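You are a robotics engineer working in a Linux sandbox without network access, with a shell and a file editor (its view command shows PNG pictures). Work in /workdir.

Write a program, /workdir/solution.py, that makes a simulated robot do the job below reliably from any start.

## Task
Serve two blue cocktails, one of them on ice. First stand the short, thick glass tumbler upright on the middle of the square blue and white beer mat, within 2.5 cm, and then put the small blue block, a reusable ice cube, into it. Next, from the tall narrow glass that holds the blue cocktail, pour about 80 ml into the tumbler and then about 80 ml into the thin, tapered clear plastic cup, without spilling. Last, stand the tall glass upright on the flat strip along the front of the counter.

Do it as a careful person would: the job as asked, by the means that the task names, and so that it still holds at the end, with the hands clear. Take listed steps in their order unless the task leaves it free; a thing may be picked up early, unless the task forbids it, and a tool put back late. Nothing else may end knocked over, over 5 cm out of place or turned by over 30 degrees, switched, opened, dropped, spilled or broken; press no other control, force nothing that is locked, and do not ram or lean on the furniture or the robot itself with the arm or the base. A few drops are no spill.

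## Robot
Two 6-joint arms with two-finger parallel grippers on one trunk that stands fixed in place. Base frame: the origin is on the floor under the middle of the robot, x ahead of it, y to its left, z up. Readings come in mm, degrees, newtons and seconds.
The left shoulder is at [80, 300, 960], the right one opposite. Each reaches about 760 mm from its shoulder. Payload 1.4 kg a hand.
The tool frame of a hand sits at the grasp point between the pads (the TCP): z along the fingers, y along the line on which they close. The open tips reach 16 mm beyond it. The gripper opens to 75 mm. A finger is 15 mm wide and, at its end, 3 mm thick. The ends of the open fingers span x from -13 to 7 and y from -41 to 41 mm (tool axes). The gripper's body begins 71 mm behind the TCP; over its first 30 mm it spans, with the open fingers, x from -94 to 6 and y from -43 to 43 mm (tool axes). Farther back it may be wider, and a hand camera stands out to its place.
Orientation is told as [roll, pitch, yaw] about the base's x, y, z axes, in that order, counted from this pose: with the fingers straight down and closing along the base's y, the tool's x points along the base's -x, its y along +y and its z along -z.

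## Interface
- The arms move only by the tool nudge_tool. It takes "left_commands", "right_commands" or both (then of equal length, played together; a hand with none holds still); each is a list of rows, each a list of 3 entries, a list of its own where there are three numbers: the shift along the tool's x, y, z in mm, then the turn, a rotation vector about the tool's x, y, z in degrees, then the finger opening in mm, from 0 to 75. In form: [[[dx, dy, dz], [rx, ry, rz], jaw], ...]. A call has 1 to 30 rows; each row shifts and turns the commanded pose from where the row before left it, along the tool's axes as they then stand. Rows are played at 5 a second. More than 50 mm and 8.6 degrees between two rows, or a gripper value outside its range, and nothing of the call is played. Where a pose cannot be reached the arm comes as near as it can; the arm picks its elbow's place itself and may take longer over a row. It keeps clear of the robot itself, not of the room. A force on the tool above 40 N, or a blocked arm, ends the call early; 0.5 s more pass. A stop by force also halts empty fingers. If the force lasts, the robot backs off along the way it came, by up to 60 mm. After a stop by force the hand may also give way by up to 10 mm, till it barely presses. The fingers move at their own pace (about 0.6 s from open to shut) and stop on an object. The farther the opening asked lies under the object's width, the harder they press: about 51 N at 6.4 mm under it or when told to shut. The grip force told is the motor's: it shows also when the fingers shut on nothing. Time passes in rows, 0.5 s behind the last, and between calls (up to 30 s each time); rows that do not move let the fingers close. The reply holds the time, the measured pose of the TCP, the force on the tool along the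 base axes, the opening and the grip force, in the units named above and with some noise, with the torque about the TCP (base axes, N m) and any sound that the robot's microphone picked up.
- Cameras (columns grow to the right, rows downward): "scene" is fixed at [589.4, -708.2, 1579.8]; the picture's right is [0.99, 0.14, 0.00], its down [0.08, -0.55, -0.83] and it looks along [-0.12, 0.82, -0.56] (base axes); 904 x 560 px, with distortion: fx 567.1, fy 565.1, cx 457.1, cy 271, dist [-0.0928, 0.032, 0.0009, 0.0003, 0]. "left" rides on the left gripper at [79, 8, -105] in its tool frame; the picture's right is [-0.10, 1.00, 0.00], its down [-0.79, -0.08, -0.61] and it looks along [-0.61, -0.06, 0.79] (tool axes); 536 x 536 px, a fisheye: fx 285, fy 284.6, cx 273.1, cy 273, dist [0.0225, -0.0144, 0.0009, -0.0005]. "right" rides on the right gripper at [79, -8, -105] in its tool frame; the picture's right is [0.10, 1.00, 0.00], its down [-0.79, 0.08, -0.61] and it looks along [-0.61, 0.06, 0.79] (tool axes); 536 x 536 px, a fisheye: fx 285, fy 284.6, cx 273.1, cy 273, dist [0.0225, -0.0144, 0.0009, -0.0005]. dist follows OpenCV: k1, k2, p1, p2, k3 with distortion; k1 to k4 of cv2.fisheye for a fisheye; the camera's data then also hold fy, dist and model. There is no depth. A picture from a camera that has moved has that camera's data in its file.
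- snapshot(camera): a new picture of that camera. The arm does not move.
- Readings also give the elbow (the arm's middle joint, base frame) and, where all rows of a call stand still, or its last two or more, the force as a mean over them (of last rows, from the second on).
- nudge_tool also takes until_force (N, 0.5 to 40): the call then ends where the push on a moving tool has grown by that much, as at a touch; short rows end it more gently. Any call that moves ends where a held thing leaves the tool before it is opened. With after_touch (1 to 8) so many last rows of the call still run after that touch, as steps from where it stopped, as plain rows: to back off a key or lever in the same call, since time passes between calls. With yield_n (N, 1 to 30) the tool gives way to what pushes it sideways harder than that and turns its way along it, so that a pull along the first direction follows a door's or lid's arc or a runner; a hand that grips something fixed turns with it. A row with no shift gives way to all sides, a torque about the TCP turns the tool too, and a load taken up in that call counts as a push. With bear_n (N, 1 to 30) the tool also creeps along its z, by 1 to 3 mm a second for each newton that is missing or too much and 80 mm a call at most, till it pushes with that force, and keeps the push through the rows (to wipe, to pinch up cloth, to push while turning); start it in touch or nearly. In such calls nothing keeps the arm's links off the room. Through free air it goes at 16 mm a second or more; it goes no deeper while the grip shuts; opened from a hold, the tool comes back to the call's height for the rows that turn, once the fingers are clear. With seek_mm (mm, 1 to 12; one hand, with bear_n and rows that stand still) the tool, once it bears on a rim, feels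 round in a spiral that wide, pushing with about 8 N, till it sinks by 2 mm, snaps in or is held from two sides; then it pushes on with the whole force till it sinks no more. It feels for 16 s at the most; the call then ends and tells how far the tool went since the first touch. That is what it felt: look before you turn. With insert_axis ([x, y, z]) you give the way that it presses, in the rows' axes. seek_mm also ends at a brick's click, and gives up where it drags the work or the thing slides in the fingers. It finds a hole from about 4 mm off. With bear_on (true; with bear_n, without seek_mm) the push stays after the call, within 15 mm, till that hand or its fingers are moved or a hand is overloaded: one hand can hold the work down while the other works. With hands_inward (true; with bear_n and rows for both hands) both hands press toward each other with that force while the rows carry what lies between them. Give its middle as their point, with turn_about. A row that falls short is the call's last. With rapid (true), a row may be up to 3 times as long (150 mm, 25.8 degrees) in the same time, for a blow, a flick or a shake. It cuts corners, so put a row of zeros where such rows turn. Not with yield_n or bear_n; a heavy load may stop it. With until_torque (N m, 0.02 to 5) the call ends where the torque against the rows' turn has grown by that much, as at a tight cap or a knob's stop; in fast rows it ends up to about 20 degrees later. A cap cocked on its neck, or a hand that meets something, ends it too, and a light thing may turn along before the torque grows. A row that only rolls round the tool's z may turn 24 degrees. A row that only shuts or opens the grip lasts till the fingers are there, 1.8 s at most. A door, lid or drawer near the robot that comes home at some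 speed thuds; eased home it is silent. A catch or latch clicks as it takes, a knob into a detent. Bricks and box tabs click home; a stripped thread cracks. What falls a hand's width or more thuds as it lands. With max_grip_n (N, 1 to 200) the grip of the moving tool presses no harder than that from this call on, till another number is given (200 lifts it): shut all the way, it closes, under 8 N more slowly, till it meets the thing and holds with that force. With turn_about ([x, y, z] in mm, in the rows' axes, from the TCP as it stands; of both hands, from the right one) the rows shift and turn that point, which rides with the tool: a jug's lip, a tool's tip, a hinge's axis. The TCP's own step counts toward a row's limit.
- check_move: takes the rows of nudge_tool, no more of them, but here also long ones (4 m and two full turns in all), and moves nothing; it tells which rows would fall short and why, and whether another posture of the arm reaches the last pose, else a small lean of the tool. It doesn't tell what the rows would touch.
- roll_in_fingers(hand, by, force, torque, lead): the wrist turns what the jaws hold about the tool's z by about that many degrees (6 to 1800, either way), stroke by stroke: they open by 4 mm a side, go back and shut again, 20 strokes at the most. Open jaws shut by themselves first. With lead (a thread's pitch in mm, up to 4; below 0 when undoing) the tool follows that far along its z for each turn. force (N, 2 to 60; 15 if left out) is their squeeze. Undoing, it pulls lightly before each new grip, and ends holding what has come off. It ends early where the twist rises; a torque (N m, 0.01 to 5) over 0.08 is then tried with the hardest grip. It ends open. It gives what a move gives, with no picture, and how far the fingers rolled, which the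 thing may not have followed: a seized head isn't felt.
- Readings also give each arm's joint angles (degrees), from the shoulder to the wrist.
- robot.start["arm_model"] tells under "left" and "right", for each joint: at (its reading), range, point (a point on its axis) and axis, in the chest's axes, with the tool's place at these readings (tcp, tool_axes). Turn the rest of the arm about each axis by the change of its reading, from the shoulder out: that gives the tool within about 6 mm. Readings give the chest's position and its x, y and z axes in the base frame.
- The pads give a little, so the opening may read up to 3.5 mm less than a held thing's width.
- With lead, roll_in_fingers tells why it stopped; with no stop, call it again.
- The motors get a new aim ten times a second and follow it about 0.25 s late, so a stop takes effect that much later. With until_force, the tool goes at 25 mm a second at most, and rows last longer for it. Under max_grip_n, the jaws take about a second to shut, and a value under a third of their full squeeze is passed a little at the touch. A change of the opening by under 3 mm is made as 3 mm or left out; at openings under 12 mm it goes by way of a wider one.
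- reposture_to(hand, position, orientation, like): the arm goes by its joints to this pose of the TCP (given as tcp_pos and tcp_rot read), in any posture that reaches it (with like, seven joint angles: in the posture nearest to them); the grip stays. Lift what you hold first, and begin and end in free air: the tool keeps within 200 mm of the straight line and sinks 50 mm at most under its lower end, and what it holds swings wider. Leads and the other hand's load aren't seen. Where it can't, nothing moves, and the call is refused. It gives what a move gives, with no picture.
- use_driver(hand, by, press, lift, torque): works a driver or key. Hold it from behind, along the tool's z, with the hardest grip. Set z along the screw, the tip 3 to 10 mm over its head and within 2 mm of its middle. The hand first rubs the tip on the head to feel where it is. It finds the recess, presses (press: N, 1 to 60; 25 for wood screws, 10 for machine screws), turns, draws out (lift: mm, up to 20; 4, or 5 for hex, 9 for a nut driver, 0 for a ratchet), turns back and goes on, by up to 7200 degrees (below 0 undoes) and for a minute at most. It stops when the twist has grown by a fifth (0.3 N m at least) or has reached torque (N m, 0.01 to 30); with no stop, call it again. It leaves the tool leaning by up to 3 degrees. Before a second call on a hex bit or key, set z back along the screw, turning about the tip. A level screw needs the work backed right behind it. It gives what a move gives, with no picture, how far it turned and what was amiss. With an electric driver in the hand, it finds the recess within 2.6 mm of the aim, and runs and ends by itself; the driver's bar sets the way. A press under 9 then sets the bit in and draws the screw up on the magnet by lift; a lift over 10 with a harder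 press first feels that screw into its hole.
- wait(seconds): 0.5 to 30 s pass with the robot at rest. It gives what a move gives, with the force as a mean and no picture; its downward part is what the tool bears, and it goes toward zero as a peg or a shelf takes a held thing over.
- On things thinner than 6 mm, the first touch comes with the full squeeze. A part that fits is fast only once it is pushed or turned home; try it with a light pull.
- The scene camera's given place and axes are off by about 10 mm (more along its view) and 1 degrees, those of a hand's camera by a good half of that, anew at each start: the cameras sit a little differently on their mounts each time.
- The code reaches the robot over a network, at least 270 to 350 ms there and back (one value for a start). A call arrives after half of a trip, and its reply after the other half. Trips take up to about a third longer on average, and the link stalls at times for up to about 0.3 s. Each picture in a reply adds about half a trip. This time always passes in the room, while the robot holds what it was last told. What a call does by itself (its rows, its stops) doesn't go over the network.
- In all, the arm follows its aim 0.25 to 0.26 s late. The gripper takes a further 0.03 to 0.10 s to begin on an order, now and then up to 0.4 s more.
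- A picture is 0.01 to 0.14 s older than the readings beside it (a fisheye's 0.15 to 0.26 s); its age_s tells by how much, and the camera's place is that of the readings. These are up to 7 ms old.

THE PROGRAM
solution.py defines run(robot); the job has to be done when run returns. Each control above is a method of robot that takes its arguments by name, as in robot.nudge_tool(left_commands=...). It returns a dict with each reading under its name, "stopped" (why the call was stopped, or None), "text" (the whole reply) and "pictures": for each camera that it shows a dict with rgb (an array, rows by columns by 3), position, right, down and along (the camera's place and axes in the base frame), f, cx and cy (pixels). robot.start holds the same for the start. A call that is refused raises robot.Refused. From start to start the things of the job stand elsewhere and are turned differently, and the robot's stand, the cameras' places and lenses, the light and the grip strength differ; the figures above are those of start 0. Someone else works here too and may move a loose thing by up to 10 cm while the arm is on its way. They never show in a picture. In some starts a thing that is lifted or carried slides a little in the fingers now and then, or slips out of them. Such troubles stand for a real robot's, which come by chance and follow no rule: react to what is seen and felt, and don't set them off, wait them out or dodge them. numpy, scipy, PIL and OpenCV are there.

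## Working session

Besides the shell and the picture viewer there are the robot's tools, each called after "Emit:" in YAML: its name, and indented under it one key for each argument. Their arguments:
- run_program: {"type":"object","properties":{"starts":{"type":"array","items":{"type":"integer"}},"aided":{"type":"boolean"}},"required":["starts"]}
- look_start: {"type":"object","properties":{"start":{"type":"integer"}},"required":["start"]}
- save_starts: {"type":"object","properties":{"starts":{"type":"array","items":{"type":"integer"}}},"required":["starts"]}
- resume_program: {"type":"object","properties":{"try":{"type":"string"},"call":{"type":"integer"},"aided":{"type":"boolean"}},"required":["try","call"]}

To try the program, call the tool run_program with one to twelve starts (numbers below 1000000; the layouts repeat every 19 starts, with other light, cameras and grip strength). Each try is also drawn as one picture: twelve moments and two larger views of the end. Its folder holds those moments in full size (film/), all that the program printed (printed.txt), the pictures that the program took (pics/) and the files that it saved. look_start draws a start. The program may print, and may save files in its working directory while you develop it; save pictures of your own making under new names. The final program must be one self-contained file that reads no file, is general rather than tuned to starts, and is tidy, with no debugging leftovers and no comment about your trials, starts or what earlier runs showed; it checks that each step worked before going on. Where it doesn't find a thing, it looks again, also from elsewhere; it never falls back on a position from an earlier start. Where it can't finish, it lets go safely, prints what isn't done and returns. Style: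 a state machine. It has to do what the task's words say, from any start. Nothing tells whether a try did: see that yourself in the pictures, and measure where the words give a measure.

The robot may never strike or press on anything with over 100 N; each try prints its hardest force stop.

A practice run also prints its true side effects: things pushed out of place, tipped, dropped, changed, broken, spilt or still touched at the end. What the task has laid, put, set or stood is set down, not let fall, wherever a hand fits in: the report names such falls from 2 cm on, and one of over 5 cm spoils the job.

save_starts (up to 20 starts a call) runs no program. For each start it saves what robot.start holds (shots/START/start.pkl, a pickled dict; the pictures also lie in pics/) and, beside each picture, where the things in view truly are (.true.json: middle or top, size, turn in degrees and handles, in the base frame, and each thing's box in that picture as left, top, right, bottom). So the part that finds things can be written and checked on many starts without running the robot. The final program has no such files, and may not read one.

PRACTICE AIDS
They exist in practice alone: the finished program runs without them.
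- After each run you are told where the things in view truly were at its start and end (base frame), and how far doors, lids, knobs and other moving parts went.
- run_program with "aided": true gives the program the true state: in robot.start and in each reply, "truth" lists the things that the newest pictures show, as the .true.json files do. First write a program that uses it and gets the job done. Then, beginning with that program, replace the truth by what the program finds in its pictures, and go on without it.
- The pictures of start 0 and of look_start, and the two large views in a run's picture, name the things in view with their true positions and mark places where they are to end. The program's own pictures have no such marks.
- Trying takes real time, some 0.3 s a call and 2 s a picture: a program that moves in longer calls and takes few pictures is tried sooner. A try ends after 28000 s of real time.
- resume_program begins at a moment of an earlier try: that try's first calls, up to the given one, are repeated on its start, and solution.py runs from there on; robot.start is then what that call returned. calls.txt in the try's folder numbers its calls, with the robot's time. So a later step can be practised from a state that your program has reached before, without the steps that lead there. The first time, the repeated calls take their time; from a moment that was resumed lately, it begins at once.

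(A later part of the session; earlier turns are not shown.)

View /workdir/runs/025_start9006/film.png

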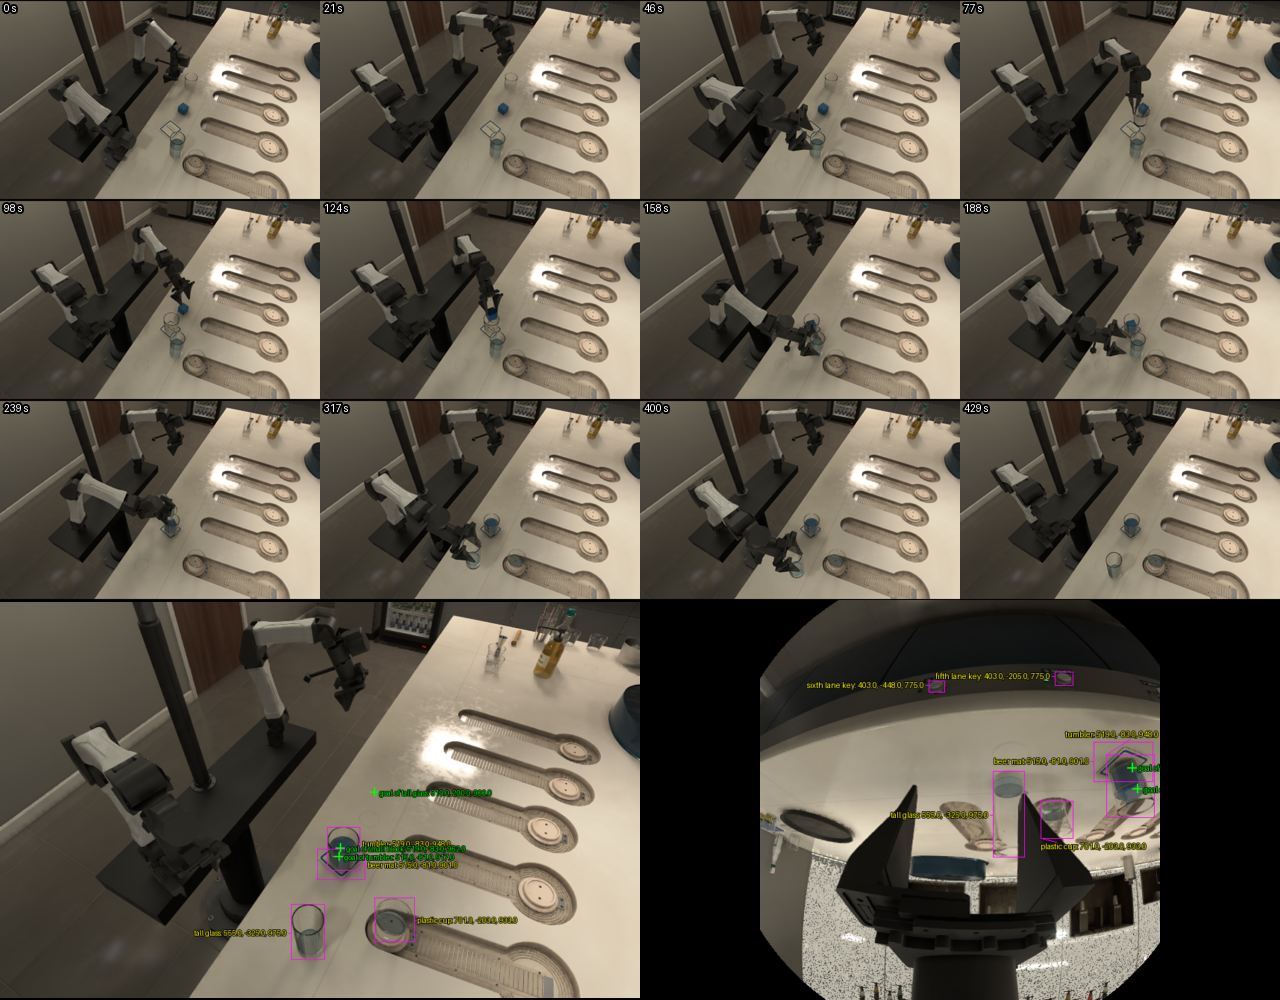

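View /workdir/runs/025_start9015/film.png

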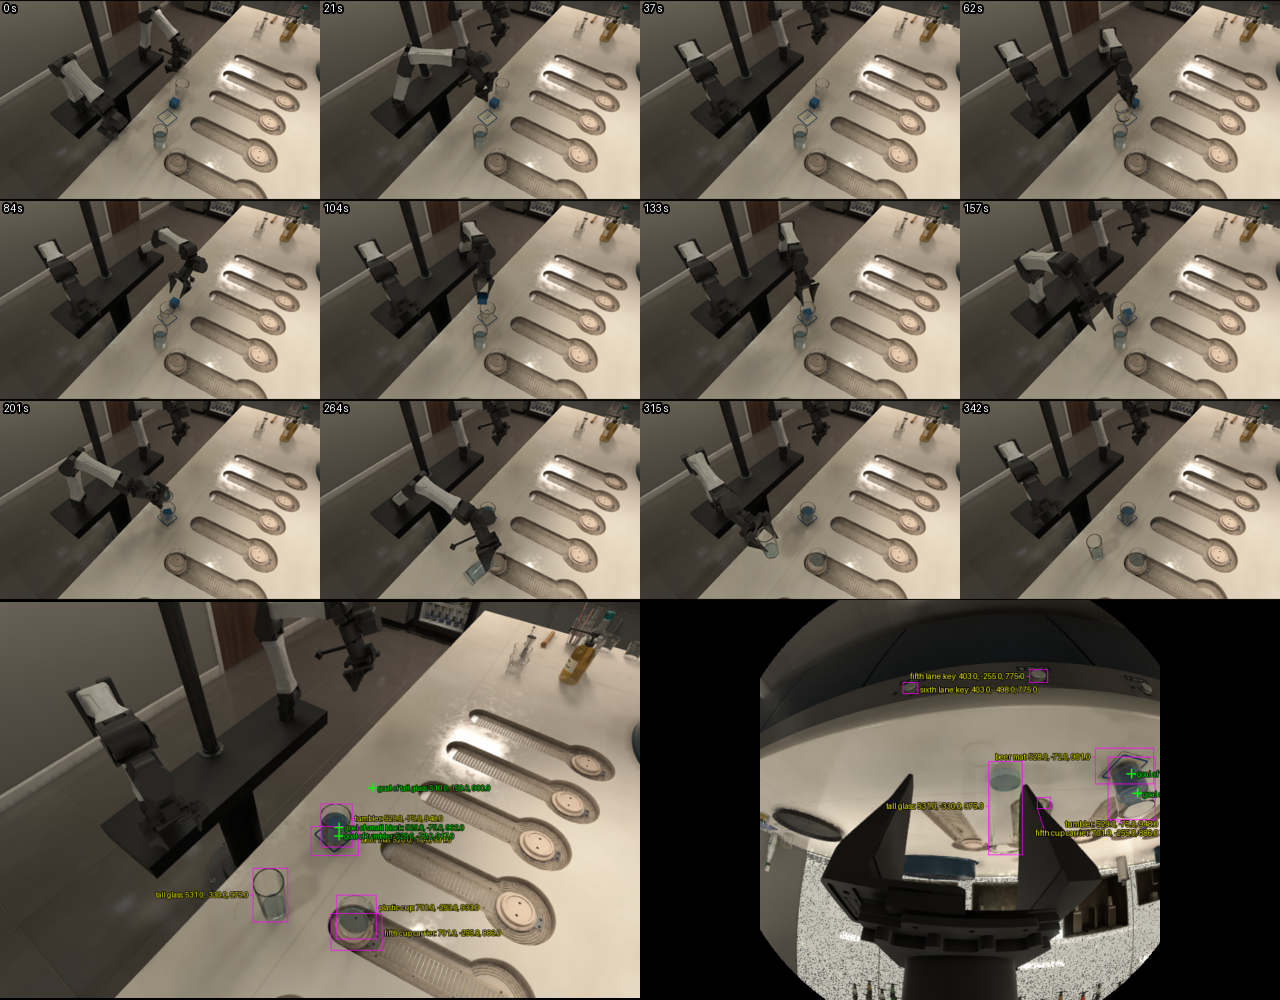

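```bash
cd /workdir && cat > /tmp/q.py <<'EOF'
import sys,glob,json,os,pickle,numpy as np
sys.dont_write_bytecode=True
from PIL import Image
import importlib.util
sp=importlib.util.spec_from_file_location('s','/workdir/solution.py'); m=importlib.util.module_from_spec(sp); sp.loader.exec_module(m)
np.set_printoptions(precision=1,suppress=True,linewidth=200)
st=pickle.load(open(sorted(glob.glob('/workdir/shots/*/start.pkl'))[0],'rb'))
arm=m.Arm(st['arm_model']['left'],np.array(st['chest position']),1)
print(arm.limits.T)
def pic(f):
    j=json.load(open(f[:-4]+'.json')); j['rgb']=np.array(Image.open(f).convert('RGB')); return j
along=np.array([[-0.10,1.0,0.0],[-0.79,-0.08,-0.61],[-0.61,-0.06,0.79]]).T; u,_,vt=np.linalg.svd(along); A0=u@vt; p0=np.array([79,8,-105.])
for n in ('057','065','068','084','097'):
    v=m.View(pic(f'runs/025_start9015/pics/{n}_left.png')); tool=v.axes@A0.T; p=v.position-tool@p0
    print(n,p,'pitch %.1f'%np.degrees(np.arccos(-tool[2,2])), 'az %.1f'%(m.bearing(tool[:,1])-90), arm.posture(p,tool)[0], arm.posture(p-70*m.UP,tool)[0])
EOF
python3 /tmp/q.py; sed -n 52,80p runs/025_start9015/calls.txt; grep -l "out of reach" runs/0[12]*/printed.txt runs/0[12]*/notes.txt 2>/dev/null
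```

```text
[[-148.   -88.    25.7  -88.     2.  -118. ]
 [ 173.   118.   175.    88.   178.   118. ]]
057 [516.6  23.1 999.6] pitch 55.1 az -93.5 [ 19.6  51.4  35.2  72.3  37.8 -63.1] [ 19.6  47.6  58.   53.2  37.8 -63.1]
065 [513.   22.5 972.2] pitch 55.7 az -94.1 [ 19.7  47.7  48.4  63.1  37.1 -63.6] [ 19.7  47.8  64.2  47.2  37.1 -63.6]
068 [ 502.8  -86.1 1080.5] pitch 54.8 az -56.3 [ 37.4  39.7  42.3  44.8  74.3 -10.5] [ 37.4  34.9  66.6  25.3  74.3 -10.5]
084 [ 527.9  -84.  1076.1] pitch 57.4 az -26.7 [ 42.   40.5  44.2  38.7 102.    9.6] [ 42.   36.6  66.8  20.  102.    9.6]
097 [ 528.9  -73.9 1058.7] pitch 57.5 az -30.5 [40.2 36.  56.1 30.8 97.7  6.1] [40.2 34.8 73.9 14.1 97.7  6.1]
52 104.0 s nudge_tool
53 104.3 s snapshot
54 106.9 s nudge_tool
55 108.5 s nudge_tool
56 110.2 s nudge_tool
57 111.8 s nudge_tool
58 114.0 s nudge_tool
59 115.7 s nudge_tool
60 117.9 s nudge_tool
61 120.3 s nudge_tool
62 121.4 s reposture_to
63 124.0 s nudge_tool
64 125.3 s wait
65 127.5 s nudge_tool
66 127.9 s snapshot
67 129.9 s nudge_tool
68 131.5 s nudge_tool
69 133.1 s nudge_tool
70 134.8 s nudge_tool
71 137.0 s nudge_tool
72 138.7 s nudge_tool
73 140.9 s nudge_tool
74 141.9 s nudge_tool
75 144.7 s nudge_tool
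76 147.0 s nudge_tool
77 147.3 s snapshot
78 148.0 s snapshot
79 153.2 s nudge_tool
80 154.2 s nudge_tool
runs/013_start2030/printed.txt
runs/025_start9015/printed.txt
runs/013_start2030/notes.txt
```

```bash
cd /workdir && grep -n -B14 -A6 "out of reach" runs/013_start2030/notes.txt | cut -c1-220 | head -60; python3 dev/mont.py 3 0.8 runs/025_start9015/pics/{068,084,097}_left.png; ls runs/025_start9015/film
```

```text
23-#16 t34   saw scene tumbler score 1.00 z 1.5 tilt [0.1 0. ] d 1062 map-true [ 2.1 -1.6]
24-#16 t34 -- pick tumbler
25-#18 t46   grip 36.0 -> 36.0 err [-0.7 -0.3 -0.8] [-0.3  0.1 -0.1]
26-#18 t46 -- inspect tumbler
27-#20 t49   saw left tumbler score 0.83 z -0.5 tilt [0.1 0.1] d 207 map-true [ 2.  -1.7]
28-#22 t53   settled left at [ 586.  177. 1046.] err [-0.4  0.2 -1.4] [-0.   0.3  0.1] trim [ 0.2  0.3  0.1 -0.4  0.4  0.2]
29-#23 t53   saw left tumbler score 0.86 z -0.1 tilt [ 0.  -0.1] d 204 map-true [ 1.9 -1.7]
30-#23 t53   last look tumbler [0. 0.]
31-#26 t59   settled left at [586. 177. 986.] err [-0.1  0.  -2.4] [ 0.2  0.3 -0.1] trim [ 0.1 -1.4  0.4 -0.2  0.2  0. ]
32-#27 t61   grip 0.0 -> 6.3 err [-0.9  1.6 -4.3] [ 0.6  0.7 -0. ]
33-#28 t64 SETBACK the tumbler slipped out
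34-#28 t64 == recover
35-#30 t68   TRUTH moved tumbler [596. 148. 959.] -> [585. 149. 977.]
36-#31 t70   TRUTH moved tumbler [585. 149. 977.] -> [545. 159. 946.]
37:#32 t71 SETBACK the left hand was stopped: left hand out of reach, approached as far as the arm can
38-#32 t71 == recover
39-#33 t72 == survey
40-#34 t72   saw scene mat score 1.00 z -3.0 tilt [-0.  0.] d 973 map-true [ 1.8 -2.6]
41-#34 t72   saw scene cube score 1.00 z 3.0 tilt [-0. -0.] d 1047 map-true [ 2.2 -1.6]
42-#34 t72   saw scene glass score 0.95 z -0.8 tilt [0. 0.] d 907 map-true [ 3.1 -2.7]
43-#34 t72   saw scene tumbler score 0.77 z -3.0 tilt [-0.1  0. ] d 1085 map-true [ 1.4 -1.5]
00_0s.png
01_21s.png
02_37s.png
03_62s.png
04_84s.png
05_104s.png
06_133s.png
07_157s.png
08_201s.png
09_264s.png
10_315s.png
11_342s.png
```

View /tmp/a.png

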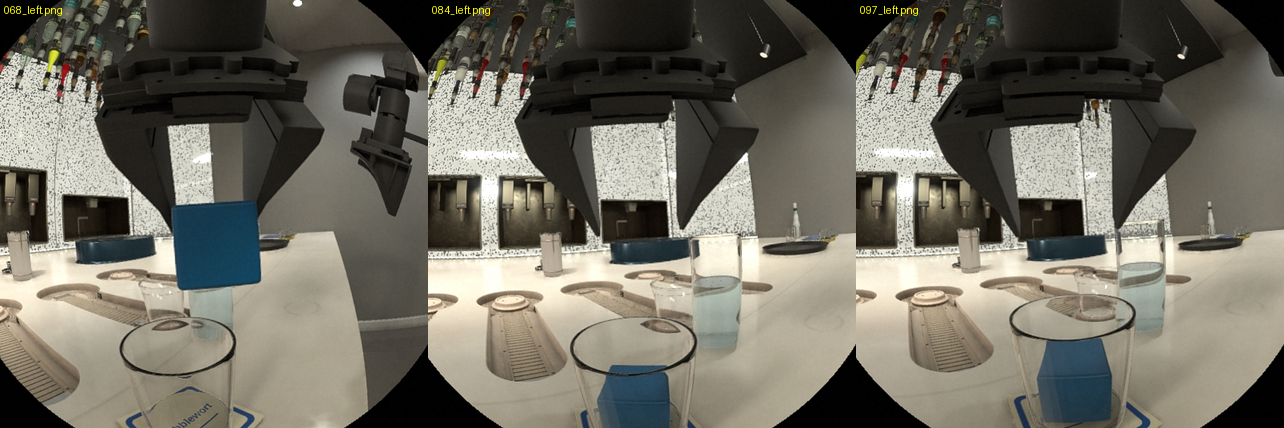

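```bash
cd /workdir && python3 - <<'EOF'
import re
p='src/f_hand.py'; s=open(p).read()
s=s.replace('''    def play(self, positions, axes):
        poses =''','''    def play(self, positions, axes):
        """Commands poses, one a row. Returns why the arm didn't follow, or None."""
        poses =''')
s=s.replace('''            self.stay()
            raise Setback(f"the {self.name} hand was stopped: {trouble}")
''','''            self.stay()
        return trouble
''')
s=s.replace('''            self.play(*self.commands(positions[rows], axes[rows], weight[rows], trim[rows]))
''','''            trouble = self.play(*self.commands(positions[rows], axes[rows], weight[rows], trim[rows]))
            if trouble:
                raise Setback(f"the {self.name} hand was stopped: {trouble}")
''')
s=s.replace('''        self.opening = opening
        self.play([self.command[0]], [self.command[1]])
        return self.width()
''','''        """Opens or shuts the fingers, after a stop once more. Returns the opening as read."""
        self.opening = opening
        if self.play([self.command[0]], [self.command[1]]):
            self.play([self.command[0]], [self.command[1]])
        return self.width()
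''')
open(p,'w').write(s)
p='src/k_job.py'; s=open(p).read()
s=s.replace('''        crew, hand = self.crew, self.crew.hand
        crew.close_in("mat", lambda: raised(self.planner.placing(hand, hand.load, [self.world.top("mat")])[0], LIFT))
        crew.stand_at([self.world.top("mat")])
        crew.inspect("tumbler", hand.aim)
        return self.choose()
''','''        """Stands the tumbler on the mat's middle or, at the end of the arm's reach, a little short of it."""
        crew, hand = self.crew, self.crew.hand
        crew.close_in("mat", lambda: raised(self.planner.placing(hand, hand.load, [self.world.top("mat")])[0], LIFT))
        middle = self.world.top("mat")
        for spot in middle - np.outer([0, 4, 8], heading(bearing(middle - hand.arm.base))):
            if self.planner.placing(hand, hand.load, [spot])[1] > 0:
                crew.stand_at([spot])
                crew.inspect("tumbler", hand.aim)
                return self.choose()
        return self.stand_aside

    def stand_aside(self):
        """Sets down a load that can't be brought to its place as it is held, to take it anew."""
        self.crew.stand_at(self.planner.free_spots(self.crew.hand.load.name, [-40, 0], np.arange(-240, 241, 30)))
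        return self.choose()
''')
s=s.replace('''            crew.stand_at(self.planner.free_spots("cube", [-40, 0], np.arange(-240, 241, 30)))
            return self.choose()
''','''            return self.stand_aside
''')
open(p,'w').write(s)
EOF
diff -r src /tmp/src_025; cat dev/fuzz.py; cat dev/fake.py | head -150
```

```text
diff -r src/f_hand.py /tmp/src_025/f_hand.py
142d141
<         """Commands poses, one a row. Returns why the arm didn't follow, or None."""
151c150
<         return trouble
---
>             raise Setback(f"the {self.name} hand was stopped: {trouble}")
184,186c183
<             trouble = self.play(*self.commands(positions[rows], axes[rows], weight[rows], trim[rows]))
<             if trouble:
<                 raise Setback(f"the {self.name} hand was stopped: {trouble}")
---
>             self.play(*self.commands(positions[rows], axes[rows], weight[rows], trim[rows]))
199d195
<         """Opens or shuts the fingers, after a stop once more. Returns the opening as read."""
201,202c197
<         if self.play([self.command[0]], [self.command[1]]):
<             self.play([self.command[0]], [self.command[1]])
---
>         self.play([self.command[0]], [self.command[1]])
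diff -r src/k_job.py /tmp/src_025/k_job.py
142d141
<         """Stands the tumbler on the mat's middle or, at the end of the arm's reach, a little short of it."""
145,155c144,145
<         middle = self.world.top("mat")
<         for spot in middle - np.outer([0, 4, 8], heading(bearing(middle - hand.arm.base))):
<             if self.planner.placing(hand, hand.load, [spot])[1] > 0:
<                 crew.stand_at([spot])
<                 crew.inspect("tumbler", hand.aim)
<                 return self.choose()
<         return self.stand_aside
< 
<     def stand_aside(self):
<         """Sets down a load that can't be brought to its place as it is held, to take it anew."""
<         self.crew.stand_at(self.planner.free_spots(self.crew.hand.load.name, [-40, 0], np.arange(-240, 241, 30)))
---
>         crew.stand_at([self.world.top("mat")])
>         crew.inspect("tumbler", hand.aim)
170c160,161
<             return self.stand_aside
---
>             crew.stand_at(self.planner.free_spots("cube", [-40, 0], np.arange(-240, 241, 30)))
>             return self.choose()
"""dry run with injected troubles"""
import sys; sys.path.insert(0,'/workdir/dev')
from truepose import *
from scipy.spatial.transform import Rotation as Ro
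import traceback,io,contextlib
def dry(s,seed,P=1.0):
    rng=np.random.default_rng(seed); m=module(); d,T=shot(s); TR={n:tplace(T[NM[n]]) for n in m.SHAPES}; ev=[]; S=dict(held=None,iced=False,V=200.,got={'tumbler':0,'cup':0})
    def chance(p,what):
        if rng.random()<p*P: ev.append(what); print('  !',what); return True
    def drop(H):
        n=S['held']; S['held']=None; p,A=H.pose(); f=p+A@H.load.foot if H.load else TR[n]
        if n=='cube' and m.flat_distance(f,TR['tumbler'])<20: S['iced']=True
        TR[n]=np.r_[f[:2],TR[n][2:]]
    class R:
        class Refused(Exception): pass
        start=d; t=0; hold=0
        def __init__(s): s.r=dict(d); s.P={h:(np.array(d[h+'_tcp_pos']),Ro.from_euler('xyz',d[h+'_tcp_rot'],degrees=True).as_matrix()@m.FINGERS_DOWN) for h in('left','right')}
        def reposture_to(s,hand,position,orientation,like):
            s.P[hand]=np.array(position),Ro.from_euler('xyz',orientation,degrees=True).as_matrix()@m.FINGERS_DOWN; s.r=dict(s.r,stopped=None); return s.r
        def nudge_tool(s,**kw):
            (k,rows),=kw.items(); h=k[:-9]; p,A=s.P[h]; assert 1<=len(rows)<=30; H=J.crew.hands[h=='right']; stop=None
            if chance(.012,'stop'): rows=rows[:rng.integers(1,len(rows)+1)]; stop='blocked'
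            for a,b,w in rows:
                assert np.linalg.norm(a)<50 and np.linalg.norm(b)<8.6,(a,b); p=p+A@a; A=A@m.turn(b)
            s.P[h]=p,A; s.t+=len(rows)*.2+.8; s.r=dict(s.r,stopped=stop,time=s.t)
            if H.load: p,A=H.arm.pose(H.arm.posture(p,A)[0]+H.arm.give(p,A,H.weight,H.centre))
            s.r[h+'_tcp_pos']=p; s.r[h+'_tcp_rot']=Ro.from_matrix(A@m.FINGERS_DOWN).as_euler('xyz',degrees=True)
            if w<1 and s.r[h+'_grip_width']>20 and not S['held']:
                n=min(('tumbler','cube','glass'),key=lambda n:np.linalg.norm(TR[n][:3]+(m.SHAPES[n].height-10-50*(n=='glass'))*m.UP-p))
                if m.flat_distance(TR[n],p)<55 and not chance(.05,'miss'): S['held']=n; s.hold={'tumbler':6,'cube':43,'glass':61}[n]
            elif S['held'] and H is J.crew.hand and (w>1 or (H.pose()[0][2]<1030 or S['held']=='cube') and chance(.03,'slip '+S['held'])): drop(H)
            s.r[h+'_grip_width']=s.hold if S['held'] and H is J.crew.hand else w
            if not S['held'] and chance(.01,'moved'):
                for _ in range(100):
                    n=rng.choice(['mat','cube','glass','tumbler']); q=TR[n]+np.r_[rng.uniform(30,100)*m.heading(rng.uniform(0,360)),0]
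                    if n=='mat' and m.flat_distance(TR[n],TR['tumbler'])<60 or m.flat_distance(TR[n],p)<130: continue
                    if TR['cup'][0]-295<q[0]<TR['cup'][0]-75 and all(m.flat_distance(q,TR[o])>m.SHAPES[n].radius+m.SHAPES[o].radius+15 for o in TR if o!=n): TR[n]=q; ev[-1]+=' '+n; break
            return s.r
        def wait(s,seconds): s.t+=seconds; return s.r
    r=R(); J=m.Job(r); W=J.world
    def spot(c,v,n,region,*a):
        if n==S['held'] or n=='cube' and S['iced'] or not np.all((region[0]<TR[n][:2])&(TR[n][:2]<region[1])): return []
        return [m.Sighting(TR[n],0,0,rng.choice([.3,.58]) if rng.random()<.3*P else .9)]
    m.Map.absorb=lambda w,v,n,s:(w.put(n,s.place,5),True)[1]
    m.Crew.sightings=spot; m.Hand.calibrate=lambda h:True; m.Hand.look=lambda h:h.blank; m.SceneCamera.look=lambda s:None
    m.Shape.candidates=lambda sh,*a:[TR[n] for n in TR if m.SHAPES[n] is sh]; m.Cube.candidates=m.Shape.candidates
    def seat(c,v,*a, **k):
        if chance(.03,'slid '+c.hand.load.name) and c.hand.load.name=='glass': c.hand.load=c.hand.load._replace(foot=c.hand.load.foot-rng.uniform(5,30)*c.hand.load.axes[:,2])
        return rng.random()>.2*P
    m.Crew.find_seat=seat
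    class CU:
        def __init__(s,v): pass
        def locate(s,l,*a): return l,float(m.flat_distance(TR['glass'],W.places['glass'])<15)
        def volume(s,l,*a): return S['V']+rng.normal()*2,float(rng.random()>.2*P)
    m.CloseUp=CU; m.fit=lambda *a:m.Sighting(0,0,0,1); m.sample=lambda *a:np.full(27,float(S['iced'])); m.View.project=lambda v,p:np.full(p.shape[:-1]+(2,),260.)
    mv=m.Hand.move
    def mv2(h,*a,**k):
        try: mv(h,*a,**k)
        finally:
            if S['held']=='glass' and h.load:
                v=min(S['V'],m.capacity(max(h.load.tilt(h.aim[1])-2.5,1)))
                if v<S['V']: S['got'][J.pour.target]+=S['V']-v; S['V']=v
        r.r[h.name+'_tcp_pos']=h.aim[0]; r.r[h.name+'_tcp_rot']=Ro.from_matrix(h.aim[1]@m.FINGERS_DOWN).as_euler('xyz',degrees=True)
    m.Hand.move=mv2; steps=[]
    for n in 'prepare survey take_tumbler place_tumbler take_cube lower_cube check_ice take_glass aim_pour gauge_glass tip_glass stand_glass finish recover give_up'.split():
        setattr(m.Job,n,(lambda f,n:lambda j:(steps.append(n),print(n,*([round(S['V']),round(j.volume or 0),round(j.lag,1)] if n in('tip_glass','stand_glass') else [])),f(j))[2])(getattr(m.Job,n),n))
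    out=io.StringIO()
    try:
        with contextlib.redirect_stdout(out): J.run()
    except Exception: print(s,seed,'CRASH',traceback.format_exc().splitlines()[-1],steps[-4:],ev[-3:],[l.split()[-1] for l in traceback.format_exc().splitlines() if 'built' in l])
    else:
        ok=S['iced'] and not S['held'] and m.flat_distance(TR['tumbler'],TR['mat'])<25 and all(68<v<95 for v in S['got'].values()) and 'Not done' not in out.getvalue()
        if not ok: print(s,seed,'FAIL',len(steps),S['iced'],S['held'],'%.0f'%m.flat_distance(TR['tumbler'],TR['mat']),{k:round(v) for k,v in S['got'].items()},'events',len(ev),'setbacks',out.getvalue().count('Setback'),[l[9:45] for l in out.getvalue().splitlines() if l.startswith('Setback')][-2:])
    if os.environ.get('V'): print(out.getvalue().replace('\n','; ')[-700:],ev,{n:TR[n].round() for n in TR})
if __name__=='__main__':
    for seed in range(int(sys.argv[1]),int(sys.argv[2])): dry(seed%19,seed,float(os.environ.get('P',.6)))
"""kinematic dry run without pictures: perception replaced by the truth"""
import sys; sys.path.insert(0,'/workdir/dev')
from truepose import *
from scipy.spatial.transform import Rotation as Ro
def dry(s,rng=None,verbose=False):
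    m=module(); d,T=shot(s); TR={n:tplace(T[NM[n]]) for n in m.SHAPES}
    if rng is not None:
        for _ in range(100):
            n=rng.choice(['mat','cube','glass','tumbler']); p=TR[n]+np.r_[rng.uniform(30,100)*m.heading(rng.uniform(0,360)),rng.uniform(0,90)]
            if TR['cup'][0]-295<p[0]<TR['cup'][0]-75 and all(m.flat_distance(p,TR[o])>m.SHAPES[n].radius+m.SHAPES[o].radius+15 for o in TR if o!=n): TR[n]=p; break
    class R:
        Refused=KeyError; start=d; t=0; pics=0; hold=0
        def __init__(s): s.r=dict(d); s.P={h:(np.array(d[h+'_tcp_pos']),Ro.from_euler('xyz',d[h+'_tcp_rot'],degrees=True).as_matrix()@m.FINGERS_DOWN) for h in('left','right')}
        def nudge_tool(s,**kw):
            (k,rows),=[(k,v) for k,v in kw.items() if k.endswith('commands')]; h=k[:-9]; p,A=s.P[h]; assert 1<=len(rows)<=30
            H=J.crew.hands[h=='right']
            for a,b,w in rows:
                assert np.linalg.norm(a)<50 and np.linalg.norm(b)<8.6,(a,b); p=p+A@a; A=A@m.turn(b)
                e=H.arm.ease(H.arm.posture(p,A)[0])
                if e<-3: print('   ease',s_,round(e,1),p)
            s.P[h]=p,A; s.t+=len(rows)*.2+.8; s.r=dict(s.r,stopped=None,time=s.t)
            if H.load: p,A=H.arm.pose(H.arm.posture(p,A)[0]+H.arm.give(p,A,H.weight,H.centre))
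            s.r[h+'_tcp_pos']=p; s.r[h+'_tcp_rot']=Ro.from_matrix(A@m.FINGERS_DOWN).as_euler('xyz',degrees=True)
            if w<1:
                if not H.load: n=min(('tumbler','cube','glass'),key=lambda n:np.linalg.norm(J.world.top(n)-p) if n in J.world.places else 1e9); s.hold={'tumbler':4,'cube':43,'glass':61}[n]
                w=s.hold
            s.r[h+'_grip_width']=w; return s.r
        def wait(s,seconds): s.t+=seconds; return s.r
    s_=s; r=R(); J=m.Job(r); W=J.world; states=[]
    def see(n):
        W.put(n,W.places.get(n,TR[n]),5)
    def glance(c):
        r.pics+=1
        for n in TR:
            if n!='cup' and n not in W.confirmed: see(n)
    def observe(c,wanted=None):
        r.pics+=1; f=set(); p,A=c.hand.pose()
        for n in list(W.places):
            a,b,e=c.planner.sights(c.hand,p[None],A[None],n,W.places[n])
            if n==wanted or a>.6 and b<450 and e>m.SHAPES[n].lowest_view: f.add(n); see(n)
            if n==wanted and verbose: print('   look',n,a,b,e)
        W.confirmed|=f; return None,f
    m.Crew.glance=glance; m.Crew.observe=observe; m.Hand.calibrate=lambda h:True; m.Hand.look=lambda h:None
    m.Shape.candidates=lambda sh,*a:[TR[n] for n in TR if m.SHAPES[n] is sh]; m.Cube.candidates=m.Shape.candidates
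    m.Crew.sightings=lambda *a:[]; m.Crew.accept=lambda c,v,n,*a:(see(n),True)[1]
    V=[200]; m.Crew.find_seat=lambda *a,**k:True; m.Hand.in_tool_axes=lambda *a:None
    class CU:
        def __init__(s,v): pass
        def locate(s,l,*a): return l,1
        def volume(s,l,*a):
            if J.tipped is not None: V[0]=min(V[0],m.capacity(J.tipped-2.5))
            return V[0],1
    m.CloseUp=CU; m.fit=lambda *a:m.Sighting(0,0,0,1)
    def ice(j): j.iced=True; return j.choose()
    m.Job.check_ice=ice; SB=[]; rec=m.Job.recover
    m.Job.recover=lambda j:(SB.append(1),rec(j))[1]
    mv=m.Hand.move
    def mv2(h,*a,**k):
        mv(h,*a,**k); r.r[h.name+'_tcp_pos']=h.aim[0]; r.r[h.name+'_tcp_rot']=Ro.from_matrix(h.aim[1]@m.FINGERS_DOWN).as_euler('xyz',degrees=True)
    m.Hand.move=mv2
    pick=m.Crew.pick
    def pick2(c,n,o): pick(c,n,o); states.append('%s:%s%d'%(n,c.hand.name[0],c.hand.load.pitch))
    m.Crew.pick=pick2
    room=m.Job.room_for_fingers
    def room2(j,pose,o):
        x=room(j,pose,o); states.append('fall %d'%((pose[0]+pose[1]@j.crew.hand.load.foot)[2]-x-916)); return x
    m.Job.room_for_fingers=room2
    t0=time.time(); J.run(); print(s,'t %.0f pics %d cpu %.1f'%(r.t,r.pics,time.time()-t0),states,'setbacks',len(SB),{k:round(v) for k,v in J.served.items()},{n:TR[n][:2].round().tolist() for n in TR} if SB else '')
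if __name__=='__main__':
    seed=int(sys.argv[1])
    for s in [int(a) for a in sys.argv[2:]] or range(19): dry(s,np.random.default_rng(seed*100+s) if seed else None,len(sys.argv)>2)
```

```bash
cd /workdir/dev && grep -n -A8 "def module" *.py | head -20; python3 - <<'EOF'
s=open('fuzz.py').read()
s=s.replace("    def chance(p,what):","""    N=float(os.environ.get('N',0))
    if N:
        dx=rng.uniform(-10,28)
        for n in TR: TR[n]=TR[n]+[dx,0,0,0]
    def chance(p,what):""")
s=s.replace("(w.put(n,s.place,5),True)[1]","(w.put(n,s.place+N*np.r_[rng.normal(size=2)*2,0,0],5),True)[1]")
s=s.replace("        return rng.random()>.2*P\n","""        l=c.hand.load
        if N and l.name!='glass': c.hand.load=l._replace(foot=l.seat+rng.normal(size=3)*(3 if l.name=='tumbler' else 1.2),axes=m.turn([0,rng.normal()*2*(l.name=='cube'),0])@l.axes)
        return rng.random()>.2*P
""")
s=s.replace("stand_glass finish recover give_up'.split():","stand_glass finish recover give_up'.split()+['stand_aside']*hasattr(m.Job,'stand_aside'):")
s=s.replace("    if os.environ.get('V')","    if 'stand_aside' in steps or len(steps)>40: print(s,seed,'note: aside',steps.count('stand_aside'),[steps[i-1] for i,x in enumerate(steps) if x=='stand_aside'][:4],'steps',len(steps),'shifts',J.shifts)\n    if os.environ.get('V')")
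open('fuzz.py','w').write(s)
EOF
export OMP_NUM_THREADS=1 OPENBLAS_NUM_THREADS=1; (N=1 P=0.1 timeout 280 python3 fuzz.py 0 76 > /tmp/f1.txt 2>&1 & N=1 P=0.1 timeout 280 python3 fuzz.py 76 152 > /tmp/f2.txt 2>&1; wait); cat /tmp/f1.txt /tmp/f2.txt
```

```text
carry.py:5:def module2():
carry.py-6-    m=mod0(); play=m.Hand.play; route=m.Planner.route
carry.py-7-    def play2(h,positions,axes):
carry.py-8-        if h.load:
carry.py-9-            for p,A in zip(positions,axes):
carry.py-10-                if True: p,A=h.arm.pose(h.arm.posture(p,A)[0]+h.arm.give(p,A,h.weight,h.centre))
carry.py-11-                f=p+A@h.load.foot; ROWS.append((h.load.name,*f,h.load.tilt(A),TAG[0]))
carry.py-12-        return play(h,positions,axes)
carry.py-13-    m.Hand.play=play2
--
carry2.py:5:def module2():
carry2.py-6-    m=mod0(); route=m.Planner.route
carry2.py-7-    def route2(p,h,goal,*a):
carry2.py-8-        w=route(p,h,goal,*a)
carry2.py-9-        if h.load and h.load.name==os.environ.get('L','tumbler'):
carry2.py-10-            P=[h.aim,*w]; pos,ax=m.blend(P,np.arange(4.),np.linspace(0,3,31))
carry2.py-11-            print('   ',h.name,'pitch',h.load.pitch,'side',h.load.foot[1].round(),' > '.join(str((a+b@h.load.foot-[0,0,900])) for a,b in P),'ease %.0f'%h.ease(pos,ax,h.load).min(),'clear %.0f'%p.clearance(h,pos,ax,h.opening,h.load).min(),file=sys.stderr)
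carry2.py-12-            if not hasattr(p,'told'): p.told=1; print('    strip %.0f'%p.world.strip.mean(),{k:v[:2] for k,v in p.world.places.items()},file=sys.stderr)
carry2.py-13-        return w
--
```

```bash
cd /workdir/dev && grep -n -A8 "def module(" *.py | head -12; export OMP_NUM_THREADS=1 OPENBLAS_NUM_THREADS=1; (N=1 P=0.1 timeout 560 python3 -u fuzz.py 0 57 > /tmp/f1.txt 2>&1 & N=1 P=0.1 timeout 560 python3 -u fuzz.py 57 114 > /tmp/f2.txt 2>&1; wait); cat /tmp/f1.txt /tmp/f2.txt
```

```text
util.py:7:def module(upto='zz'):
util.py-8-    src=build(upto); open('/tmp/built.py','w').write(src)
util.py-9-    m=types.ModuleType('sol'); exec(compile(src,'/tmp/built.py','exec'),m.__dict__); return m
util.py-10-from cam import load,runpics,save,curves,circ,seg,rpy2R,R2rpy
util.py-11-def shot(s):
util.py-12-    d=pickle.load(open(f'/workdir/shots/{s}/start.pkl','rb'))
util.py-13-    T={t['name']:t for t in json.load(open(f'/workdir/shots/{s}/pics/000_scene.true.json'))['things']}
util.py-14-    return d,T
util.py-15-def shots(): return sorted(int(os.path.basename(p)) for p in glob.glob('/workdir/shots/*'))
1 1 note: aside 1 ['lower_cube'] steps 29 shifts 0
8 8 note: aside 1 ['lower_cube'] steps 29 shifts 0
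10 10 note: aside 1 ['lower_cube'] steps 31 shifts 0
18 37 note: aside 1 ['lower_cube'] steps 29 shifts 0
3 41 note: aside 3 ['lower_cube', 'lower_cube', 'lower_cube'] steps 43 shifts 1
18 56 note: aside 1 ['lower_cube'] steps 33 shifts 0
6 63 note: aside 1 ['lower_cube'] steps 30 shifts 1
11 68 note: aside 1 ['lower_cube'] steps 29 shifts 0
0 76 note: aside 1 ['lower_cube'] steps 29 shifts 0
3 79 note: aside 1 ['lower_cube'] steps 29 shifts 0
6 82 FAIL 28 False None 1 {'tumbler': 0, 'cup': 0} events 0 setbacks 10 ['no room can be made for the cube', 'no room can be made for the cube']
10 86 note: aside 1 ['lower_cube'] steps 32 shifts 0
12 88 note: aside 2 ['lower_cube', 'lower_cube'] steps 34 shifts 0
1 96 note: aside 1 ['lower_cube'] steps 29 shifts 0
6 101 FAIL 28 False None 2 {'tumbler': 0, 'cup': 0} events 0 setbacks 10 ['no room can be made for the cube', 'no room can be made for the cube']
8 103 note: aside 2 ['lower_cube', 'lower_cube'] steps 37 shifts 0
11 106 note: aside 2 ['lower_cube', 'lower_cube'] steps 35 shifts 0
18 113 note: aside 1 ['lower_cube'] steps 29 shifts 0
```

```bash
cd /workdir/dev && cat > reach.py <<'EOF'
import sys; sys.path.insert(0,'/workdir/dev')
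from truepose import *
m=module()
for s in range(19):
    d,T=shot(s); TR={n:tplace(T[NM[n]]) for n in m.SHAPES}
    class R: start=d; Refused=KeyError
    J=m.Job(R()); W=J.world; out=[]
    for n in ('mat','cup'): W.put(n,TR[n],5)
    for name,pitch in (('cube',56),('tumbler',54),('tumbler',60)):
        for h in J.crew.hands:
            place=np.r_[500,0,900,0.]; P,A,pp=m.grasp_poses(name,place,0.); best=-99
            for i in [i for i in np.flatnonzero(pp==pitch) if abs(m.bearing(A[i][:,1])-90)<1]:
                load=m.Load(name,(place[:3]-P[i])@A[i],A[i].T,pitch)
                for dx in range(-60,100,2):
                    foot=TR['mat'][:3]+[dx,0,2+(92-45)*(name=='cube')]
                    if J.planner.placing(h,load,[foot],['mat'])[1]>0: best=max(best,dx)
            out.append(best)
    print(s,TR['mat'][:2].round(),'cube',out[:2],'tumbler54',out[2:4],'tumbler60',out[4:])
EOF
python3 reach.py; cd ..; grep -h "END\|holds cube" runs/01[4-8]*/notes.txt | grep holds | cut -c1-200 | awk '{print $5,$7,$(NF-2),$(NF-1),$NF}' | sort | head -70 | column -c 200
```

```text
0 [515. -81.] cube [-99, -99] tumbler54 [-99, -99] tumbler60 [-99, -99]
1 [560. -88.] cube [-99, -99] tumbler54 [-99, -99] tumbler60 [-99, -99]
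2 [ 561. -169.] cube [-99, -99] tumbler54 [-99, -99] tumbler60 [-99, -99]
3 [ 598. -153.] cube [-99, -99] tumbler54 [-99, -99] tumbler60 [-99, -99]
4 [ 480. -211.] cube [-99, -99] tumbler54 [-99, -99] tumbler60 [-99, -99]
5 [ 449. -241.] cube [-99, -99] tumbler54 [-99, -99] tumbler60 [-99, -99]
6 [621. -45.] cube [-99, -99] tumbler54 [-99, -99] tumbler60 [-99, -99]
7 [491. -47.] cube [-99, -99] tumbler54 [-99, -99] tumbler60 [-99, -99]
8 [625.  74.] cube [-99, -99] tumbler54 [-99, -99] tumbler60 [-99, -99]
9 [528. -72.] cube [-99, -99] tumbler54 [-99, -99] tumbler60 [-99, -99]
10 [543. 113.] cube [-99, -99] tumbler54 [-99, -99] tumbler60 [-99, -99]
11 [579. -35.] cube [-99, -99] tumbler54 [-99, -99] tumbler60 [-99, -99]
12 [ 497. -107.] cube [-99, -99] tumbler54 [-99, -99] tumbler60 [-99, -99]
13 [457. -24.] cube [-99, -99] tumbler54 [-99, -99] tumbler60 [-99, -99]
14 [509. -51.] cube [-99, -99] tumbler54 [-99, -99] tumbler60 [-99, -99]
15 [597.  12.] cube [-99, -99] tumbler54 [-99, -99] tumbler60 [-99, -99]
16 [ 458. -142.] cube [-99, -99] tumbler54 [-99, -99] tumbler60 [-99, -99]
17 [ 435. -233.] cube [-99, -99] tumbler54 [-99, -99] tumbler60 [-99, -99]
18 [596. -48.] cube [-99, -99] tumbler54 [-99, -99] tumbler60 [-99, -99]bash: column: command not found
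```

```bash
cd /workdir/dev && cat ../src/g_map.py; sed -i "s/foot=TR\['mat'\]\[:3\]+\[dx,0,2+(92-45)\*(name=='cube')\]/foot=W.top('mat')+[dx,0,(92-45)*(name=='cube')]/" reach.py; sed -n 1,40p truepose.py
```

```text
# ---------------------------------------------------------------- where things stand

class SceneCamera:
    """The fixed camera. Its offsets are a shift and a turn in its own axes."""

    doubt = np.diag([8.0, 8.0, 16.0, 0.7, 0.7, 0.7]) ** 2
    noise = np.array([2.0, 6.0, 30.0])   # beyond a fit's own: in any direction, along the ray, and in tilt

    def __init__(self, robot):
        self.robot, self.offsets = robot, np.zeros(6)

    def look(self):
        view = View(self.robot.snapshot(camera="scene")["pictures"]["scene"])
        view.eye, view.stated = self, (view.position, view.axes)
        view.position, view.axes = self.camera(view, self.offsets)
        return view

    def camera(self, view, offsets):
        position, axes = view.stated
        return position + axes @ offsets[:3], axes @ turn(offsets[3:])

    def correct(self, offsets):
        self.offsets = offsets


class Map:
    """A Kalman filter over the things' places and the offsets of each camera or of the arm that bears it."""

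    def __init__(self, eyes):
        self.eyes, self.places = eyes, {}
        self.confirmed = set()   # the things that a hand's camera has seen, also those in a hand
        self.strip = None        # the xs at which things were found on the counter's front strip
        self.covariance = block_diag(*(eye.doubt for eye in eyes), np.eye(2 * len(SHAPES)))
        sizes = [len(eye.doubt) for eye in eyes] + [2] * len(SHAPES)
        self.slots = dict(zip([*eyes, *SHAPES], np.split(np.arange(sum(sizes)), np.cumsum(sizes)[:-1])))

    def put(self, name, place, doubt):
        """Notes a thing's new place, known to about `doubt`."""
        slot = self.slots[name]
        self.covariance[slot] = self.covariance[:, slot] = 0
        self.covariance[slot, slot] = doubt ** 2
        self.places[name] = np.array([place[0], place[1], COUNTER + SHAPES[name].foot, place[3]])

    def forget(self, name):
        self.confirmed.discard(name)
        self.places.pop(name, None)

    def doubt(self, name):
        slot = self.slots[name]
        return float(np.sqrt(self.covariance[slot, slot].max()))

    def loosen(self, eye, share):
        """Allows for an arm's offsets having changed with its posture or load."""
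        self.covariance[np.ix_(self.slots[eye], self.slots[eye])] += share ** 2 * eye.doubt

    def absorb(self, view, name, sighting):
        """Takes a sighting in and corrects the view's pose. Returns False for a sighting that can't be true."""
        eye, hub = view.eye, SHAPES[name].height * UP
        position, axes = view.position, view.axes
        own = np.r_[self.slots[eye], self.slots[name]]
        ray = unit(sighting.place[:3] + hub - position)
        noise = sighting.covariance + block_diag(
            eye.noise[0] ** 2 * np.eye(3) + eye.noise[1] ** 2 * np.outer(ray, ray), eye.noise[2] ** 2 * np.eye(2))

        def seeming(change):
            true_position, true_axes = eye.camera(view, eye.offsets + change[:-2])
            skew = axes @ true_axes.T
            top = self.places[name][:3] + np.r_[change[-2:], 0] + hub
            return np.r_[position + skew @ (top - true_position) - hub, turn_vector(skew)[:2]]

        before = dict(self.places), self.covariance.copy()
        for moved in (name not in self.places, True):
            if moved:
                self.put(name, sighting.place, 100.0)
            slope = np.zeros((5, len(self.covariance)))
            expected = seeming(np.zeros(len(own)))
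            slope[:, own] = np.stack([(seeming(0.01 * e) - expected) / 0.01 for e in np.eye(len(own))], 1)
            surprise = np.r_[sighting.place[:3], sighting.tilt] - expected
            spread = slope @ self.covariance @ slope.T + noise
            if surprise @ np.linalg.solve(spread, surprise) < (40 if moved else 18):
                break
        else:
            self.places, self.covariance = before
            return False
        gain = self.covariance @ slope.T @ np.linalg.inv(spread)
        self.apply(gain @ surprise)
        self.covariance -= gain @ spread @ gain.T
        view.position, view.axes = eye.camera(view, eye.offsets)
        self.places[name][3] = sighting.place[3] + turn_vector(view.axes @ axes.T)[2]
        return True

    def apply(self, change):
        for eye in self.eyes:
            eye.correct(eye.offsets + change[self.slots[eye]])
        for name, place in self.places.items():
            place[:2] += change[self.slots[name]]

    def top(self, name):
        return self.places[name][:3] + SHAPES[name].height * UP

    def floor(self):
        """The height above which it is safe to be anywhere, as a thing not yet seen may stand anywhere."""
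        return COUNTER + max((shape.height for name, shape in SHAPES.items() if name not in self.confirmed), default=0)

    def gaps(self, points, ignore=()):
        """Distance of points from the things that stand on the counter."""
        gaps = np.full(points.shape[:-1], np.inf)
        for name in self.places.keys() - {"mat", *ignore}:
            x, y, z = self.top(name)
            aside = np.hypot(points[..., 0] - x, points[..., 1] - y) - SHAPES[name].radius - min(self.doubt(name), 15)
            above = points[..., 2] - z
            gap = np.where((aside > 0) & (above > 0), np.hypot(aside, above), np.maximum(aside, above))
            gaps = np.minimum(gaps, gap)
        return gaps
from util import *
import copy
NM={'tumbler':'tumbler','glass':'tall glass','cup':'plastic cup','mat':'beer mat','cube':'small block'}
def tplace(t): return np.array([t['centre'][0],t['centre'][1],t['foot_top_z'][0],t['yaw']],float)
def truepose(m,v,tcp,T,names=('tumbler','mat','cube','glass','cup'),maxd=430):
    """rotation (about tcp) and shift of the camera that fits truth"""
    p0,A0=v.position.copy(),v.axes.copy()
    def setx(x): Q=m.turn(x[3:]); v.position=tcp+x[:3]+Q@(p0-tcp); v.axes=Q@A0
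    use=[(m.SHAPES[n],tplace(T[NM[n]])) for n in names if NM[n] in T and T[NM[n]].get('tilt',0)==0]
    use=[(s,p) for s,p in use if np.linalg.norm(p[:3]-p0)<maxd and v.sees(v.project(p[:3]+s.height*m.UP))]
    if not use: return None
    D=[drawn(m,s,v,p) for s,p in use]
    best=None
    G=m.grid(*[np.arange(-6,6.1,.75)]*3)[:,:3]
    from scipy.spatial.transform import Rotation as Ro
    Q=Ro.from_rotvec(G,degrees=True).as_matrix(); tot=np.zeros(len(G))
    for (s,p),(pts,px,n) in zip(use,D):
        PX=v.lens(np.einsum('gpi,gij->gpj',pts[None]-tcp-(Q@(p0-tcp))[:,None],Q@A0))
        ch=cv2.GaussianBlur(v.channels[s.channel],(0,0),2.0); k=5
        a,b,c=(m.sample(ch,PX+j*k*n) for j in(-1,0,1))
        r=(b-np.maximum(a,c))*3 if s.line_width else (a-c)
        tot+=(np.clip(r/s.contrast,0,1)*v.sees(PX)).mean(1)*(0.3 if s is m.CUP else 1)
    x=np.r_[0,0,0,G[np.argmax(tot)]]
    for reach in (9,6,4,2,2):
        setx(x); obs=[]
        for s,p in use:
            pts,px,n=drawn(m,s,v,p)
            off,w=m.trace(v,s,px,n,reach,s.flank(v,p))
            obs.append((pts,px+off[:,None]*n,n,w))
        pts,tg,n,w=(np.concatenate(z) for z in zip(*obs))
        def res(x): setx(x); return m.dot(v.project(pts)-tg,n)
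        x=m.solve(res,x,w,np.array([10,10,10,4,4,4.]),np.zeros(6),.5+.3*reach)[0]
    r=res(x)
    return x,float(np.mean(w*(np.abs(r)<1.2))),pts,len(use)
def views(m,run,cams=('left','right')):
    log,P=runpics(run); T={}; out=[]
    st=log[0]; ARM={h:m.Arm(st['arm_model'][h],np.array(st['chest position']),sg) for h,sg in(('left',1),('right',-1))}
    T0={t['name']:t for t in st.get('truth',[])}
    for p in P:
        T0=dict(T0); T0.update(p['truth']); p['T']=T0
```

```bash
cd /workdir/dev && sed -i "s/out=\[\]$/out=[]; W.confirmed=set(m.SHAPES)/" reach.py && python3 reach.py; cd ..; python3 - <<'EOF'
import glob,re,numpy as np
# map x minus true x for far things, per hand, in logged aided-truth or unaided runs
for f in sorted(glob.glob('runs/01[4-8]*/notes.txt'))+sorted(glob.glob('runs/02*/notes.txt')):
    t=open(f).read(); s=int(re.search(r'start(\d+)',f).group(1))
    if s%19 in (6,8,3,15,18):
        print(s%19,s,re.findall(r'holds cube (\w+) pitch (\S+)',t),re.findall(r'saw (left|right) mat .*map-true (\[.*\])',t)[-1:],t.count('== lower_cube'))
EOF
```

```text
0 [515. -81.] cube [52, 98] tumbler54 [54, 98] tumbler60 [88, 98]
1 [560. -88.] cube [2, 98] tumbler54 [4, 98] tumbler60 [38, 98]
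2 [ 561. -169.] cube [-99, 98] tumbler54 [-99, 98] tumbler60 [-30, 98]
3 [ 598. -153.] cube [-99, 78] tumbler54 [-99, 80] tumbler60 [-52, 98]
4 [ 480. -211.] cube [-44, 98] tumbler54 [-42, 98] tumbler60 [4, 98]
5 [ 449. -241.] cube [-58, 98] tumbler54 [-54, 98] tumbler60 [-4, 98]
6 [621. -45.] cube [-28, 20] tumbler54 [-26, 22] tumbler60 [6, 52]
7 [491. -47.] cube [98, 98] tumbler54 [98, 98] tumbler60 [98, 98]
8 [625.  74.] cube [28, -52] tumbler54 [30, -50] tumbler60 [60, -16]
9 [528. -72.] cube [46, 98] tumbler54 [48, 98] tumbler60 [82, 98]
10 [543. 113.] cube [98, -2] tumbler54 [98, 0] tumbler60 [98, 36]
11 [579. -35.] cube [20, 58] tumbler54 [22, 58] tumbler60 [54, 90]
12 [ 497. -107.] cube [50, 98] tumbler54 [52, 98] tumbler60 [88, 98]
13 [457. -24.] cube [98, 98] tumbler54 [98, 98] tumbler60 [98, 98]
14 [509. -51.] cube [80, 98] tumbler54 [82, 98] tumbler60 [98, 98]
15 [597.  12.] cube [28, 16] tumbler54 [30, 16] tumbler60 [62, 48]
16 [ 458. -142.] cube [58, 98] tumbler54 [60, 98] tumbler60 [98, 98]
17 [ 435. -233.] cube [-30, 98] tumbler54 [-28, 98] tumbler60 [22, 98]
18 [596. -48.] cube [-6, 46] tumbler54 [-4, 48] tumbler60 [30, 78]
3 3005 [('right', '44.0')] [('right', '[ 603.1 -160.7]')] 1
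6 3008 [('right', '52.0')] [('left', '[614.3 -54.3]')] 1
8 3010 [('left', '56.0')] [('left', '[641.3  63.3]')] 1
15 3017 [('left', '56.0')] [('left', '[598.8   9.8]')] 1
18 3020 [('right', '48.0')] [('right', '[582.9 -40.7]')] 1
3 3 [] [('right', '[ 605.2 -153.3]')] 0
3 7014 [('right', '44.0')] [('right', '[ 601.1 -155.1]')] 1
6 7017 [('right', '52.0')] [('left', '[615.9 -47.8]')] 1
8 7019 [('left', '56.0')] [('left', '[639.9  68.2]')] 1
15 7026 [('right', '52.0'), ('right', '52.0')] [('left', '[596.3 -15.3]')] 2
8 9014 [('left', '56.0')] [('left', '[640.4  66.6]')] 1
```

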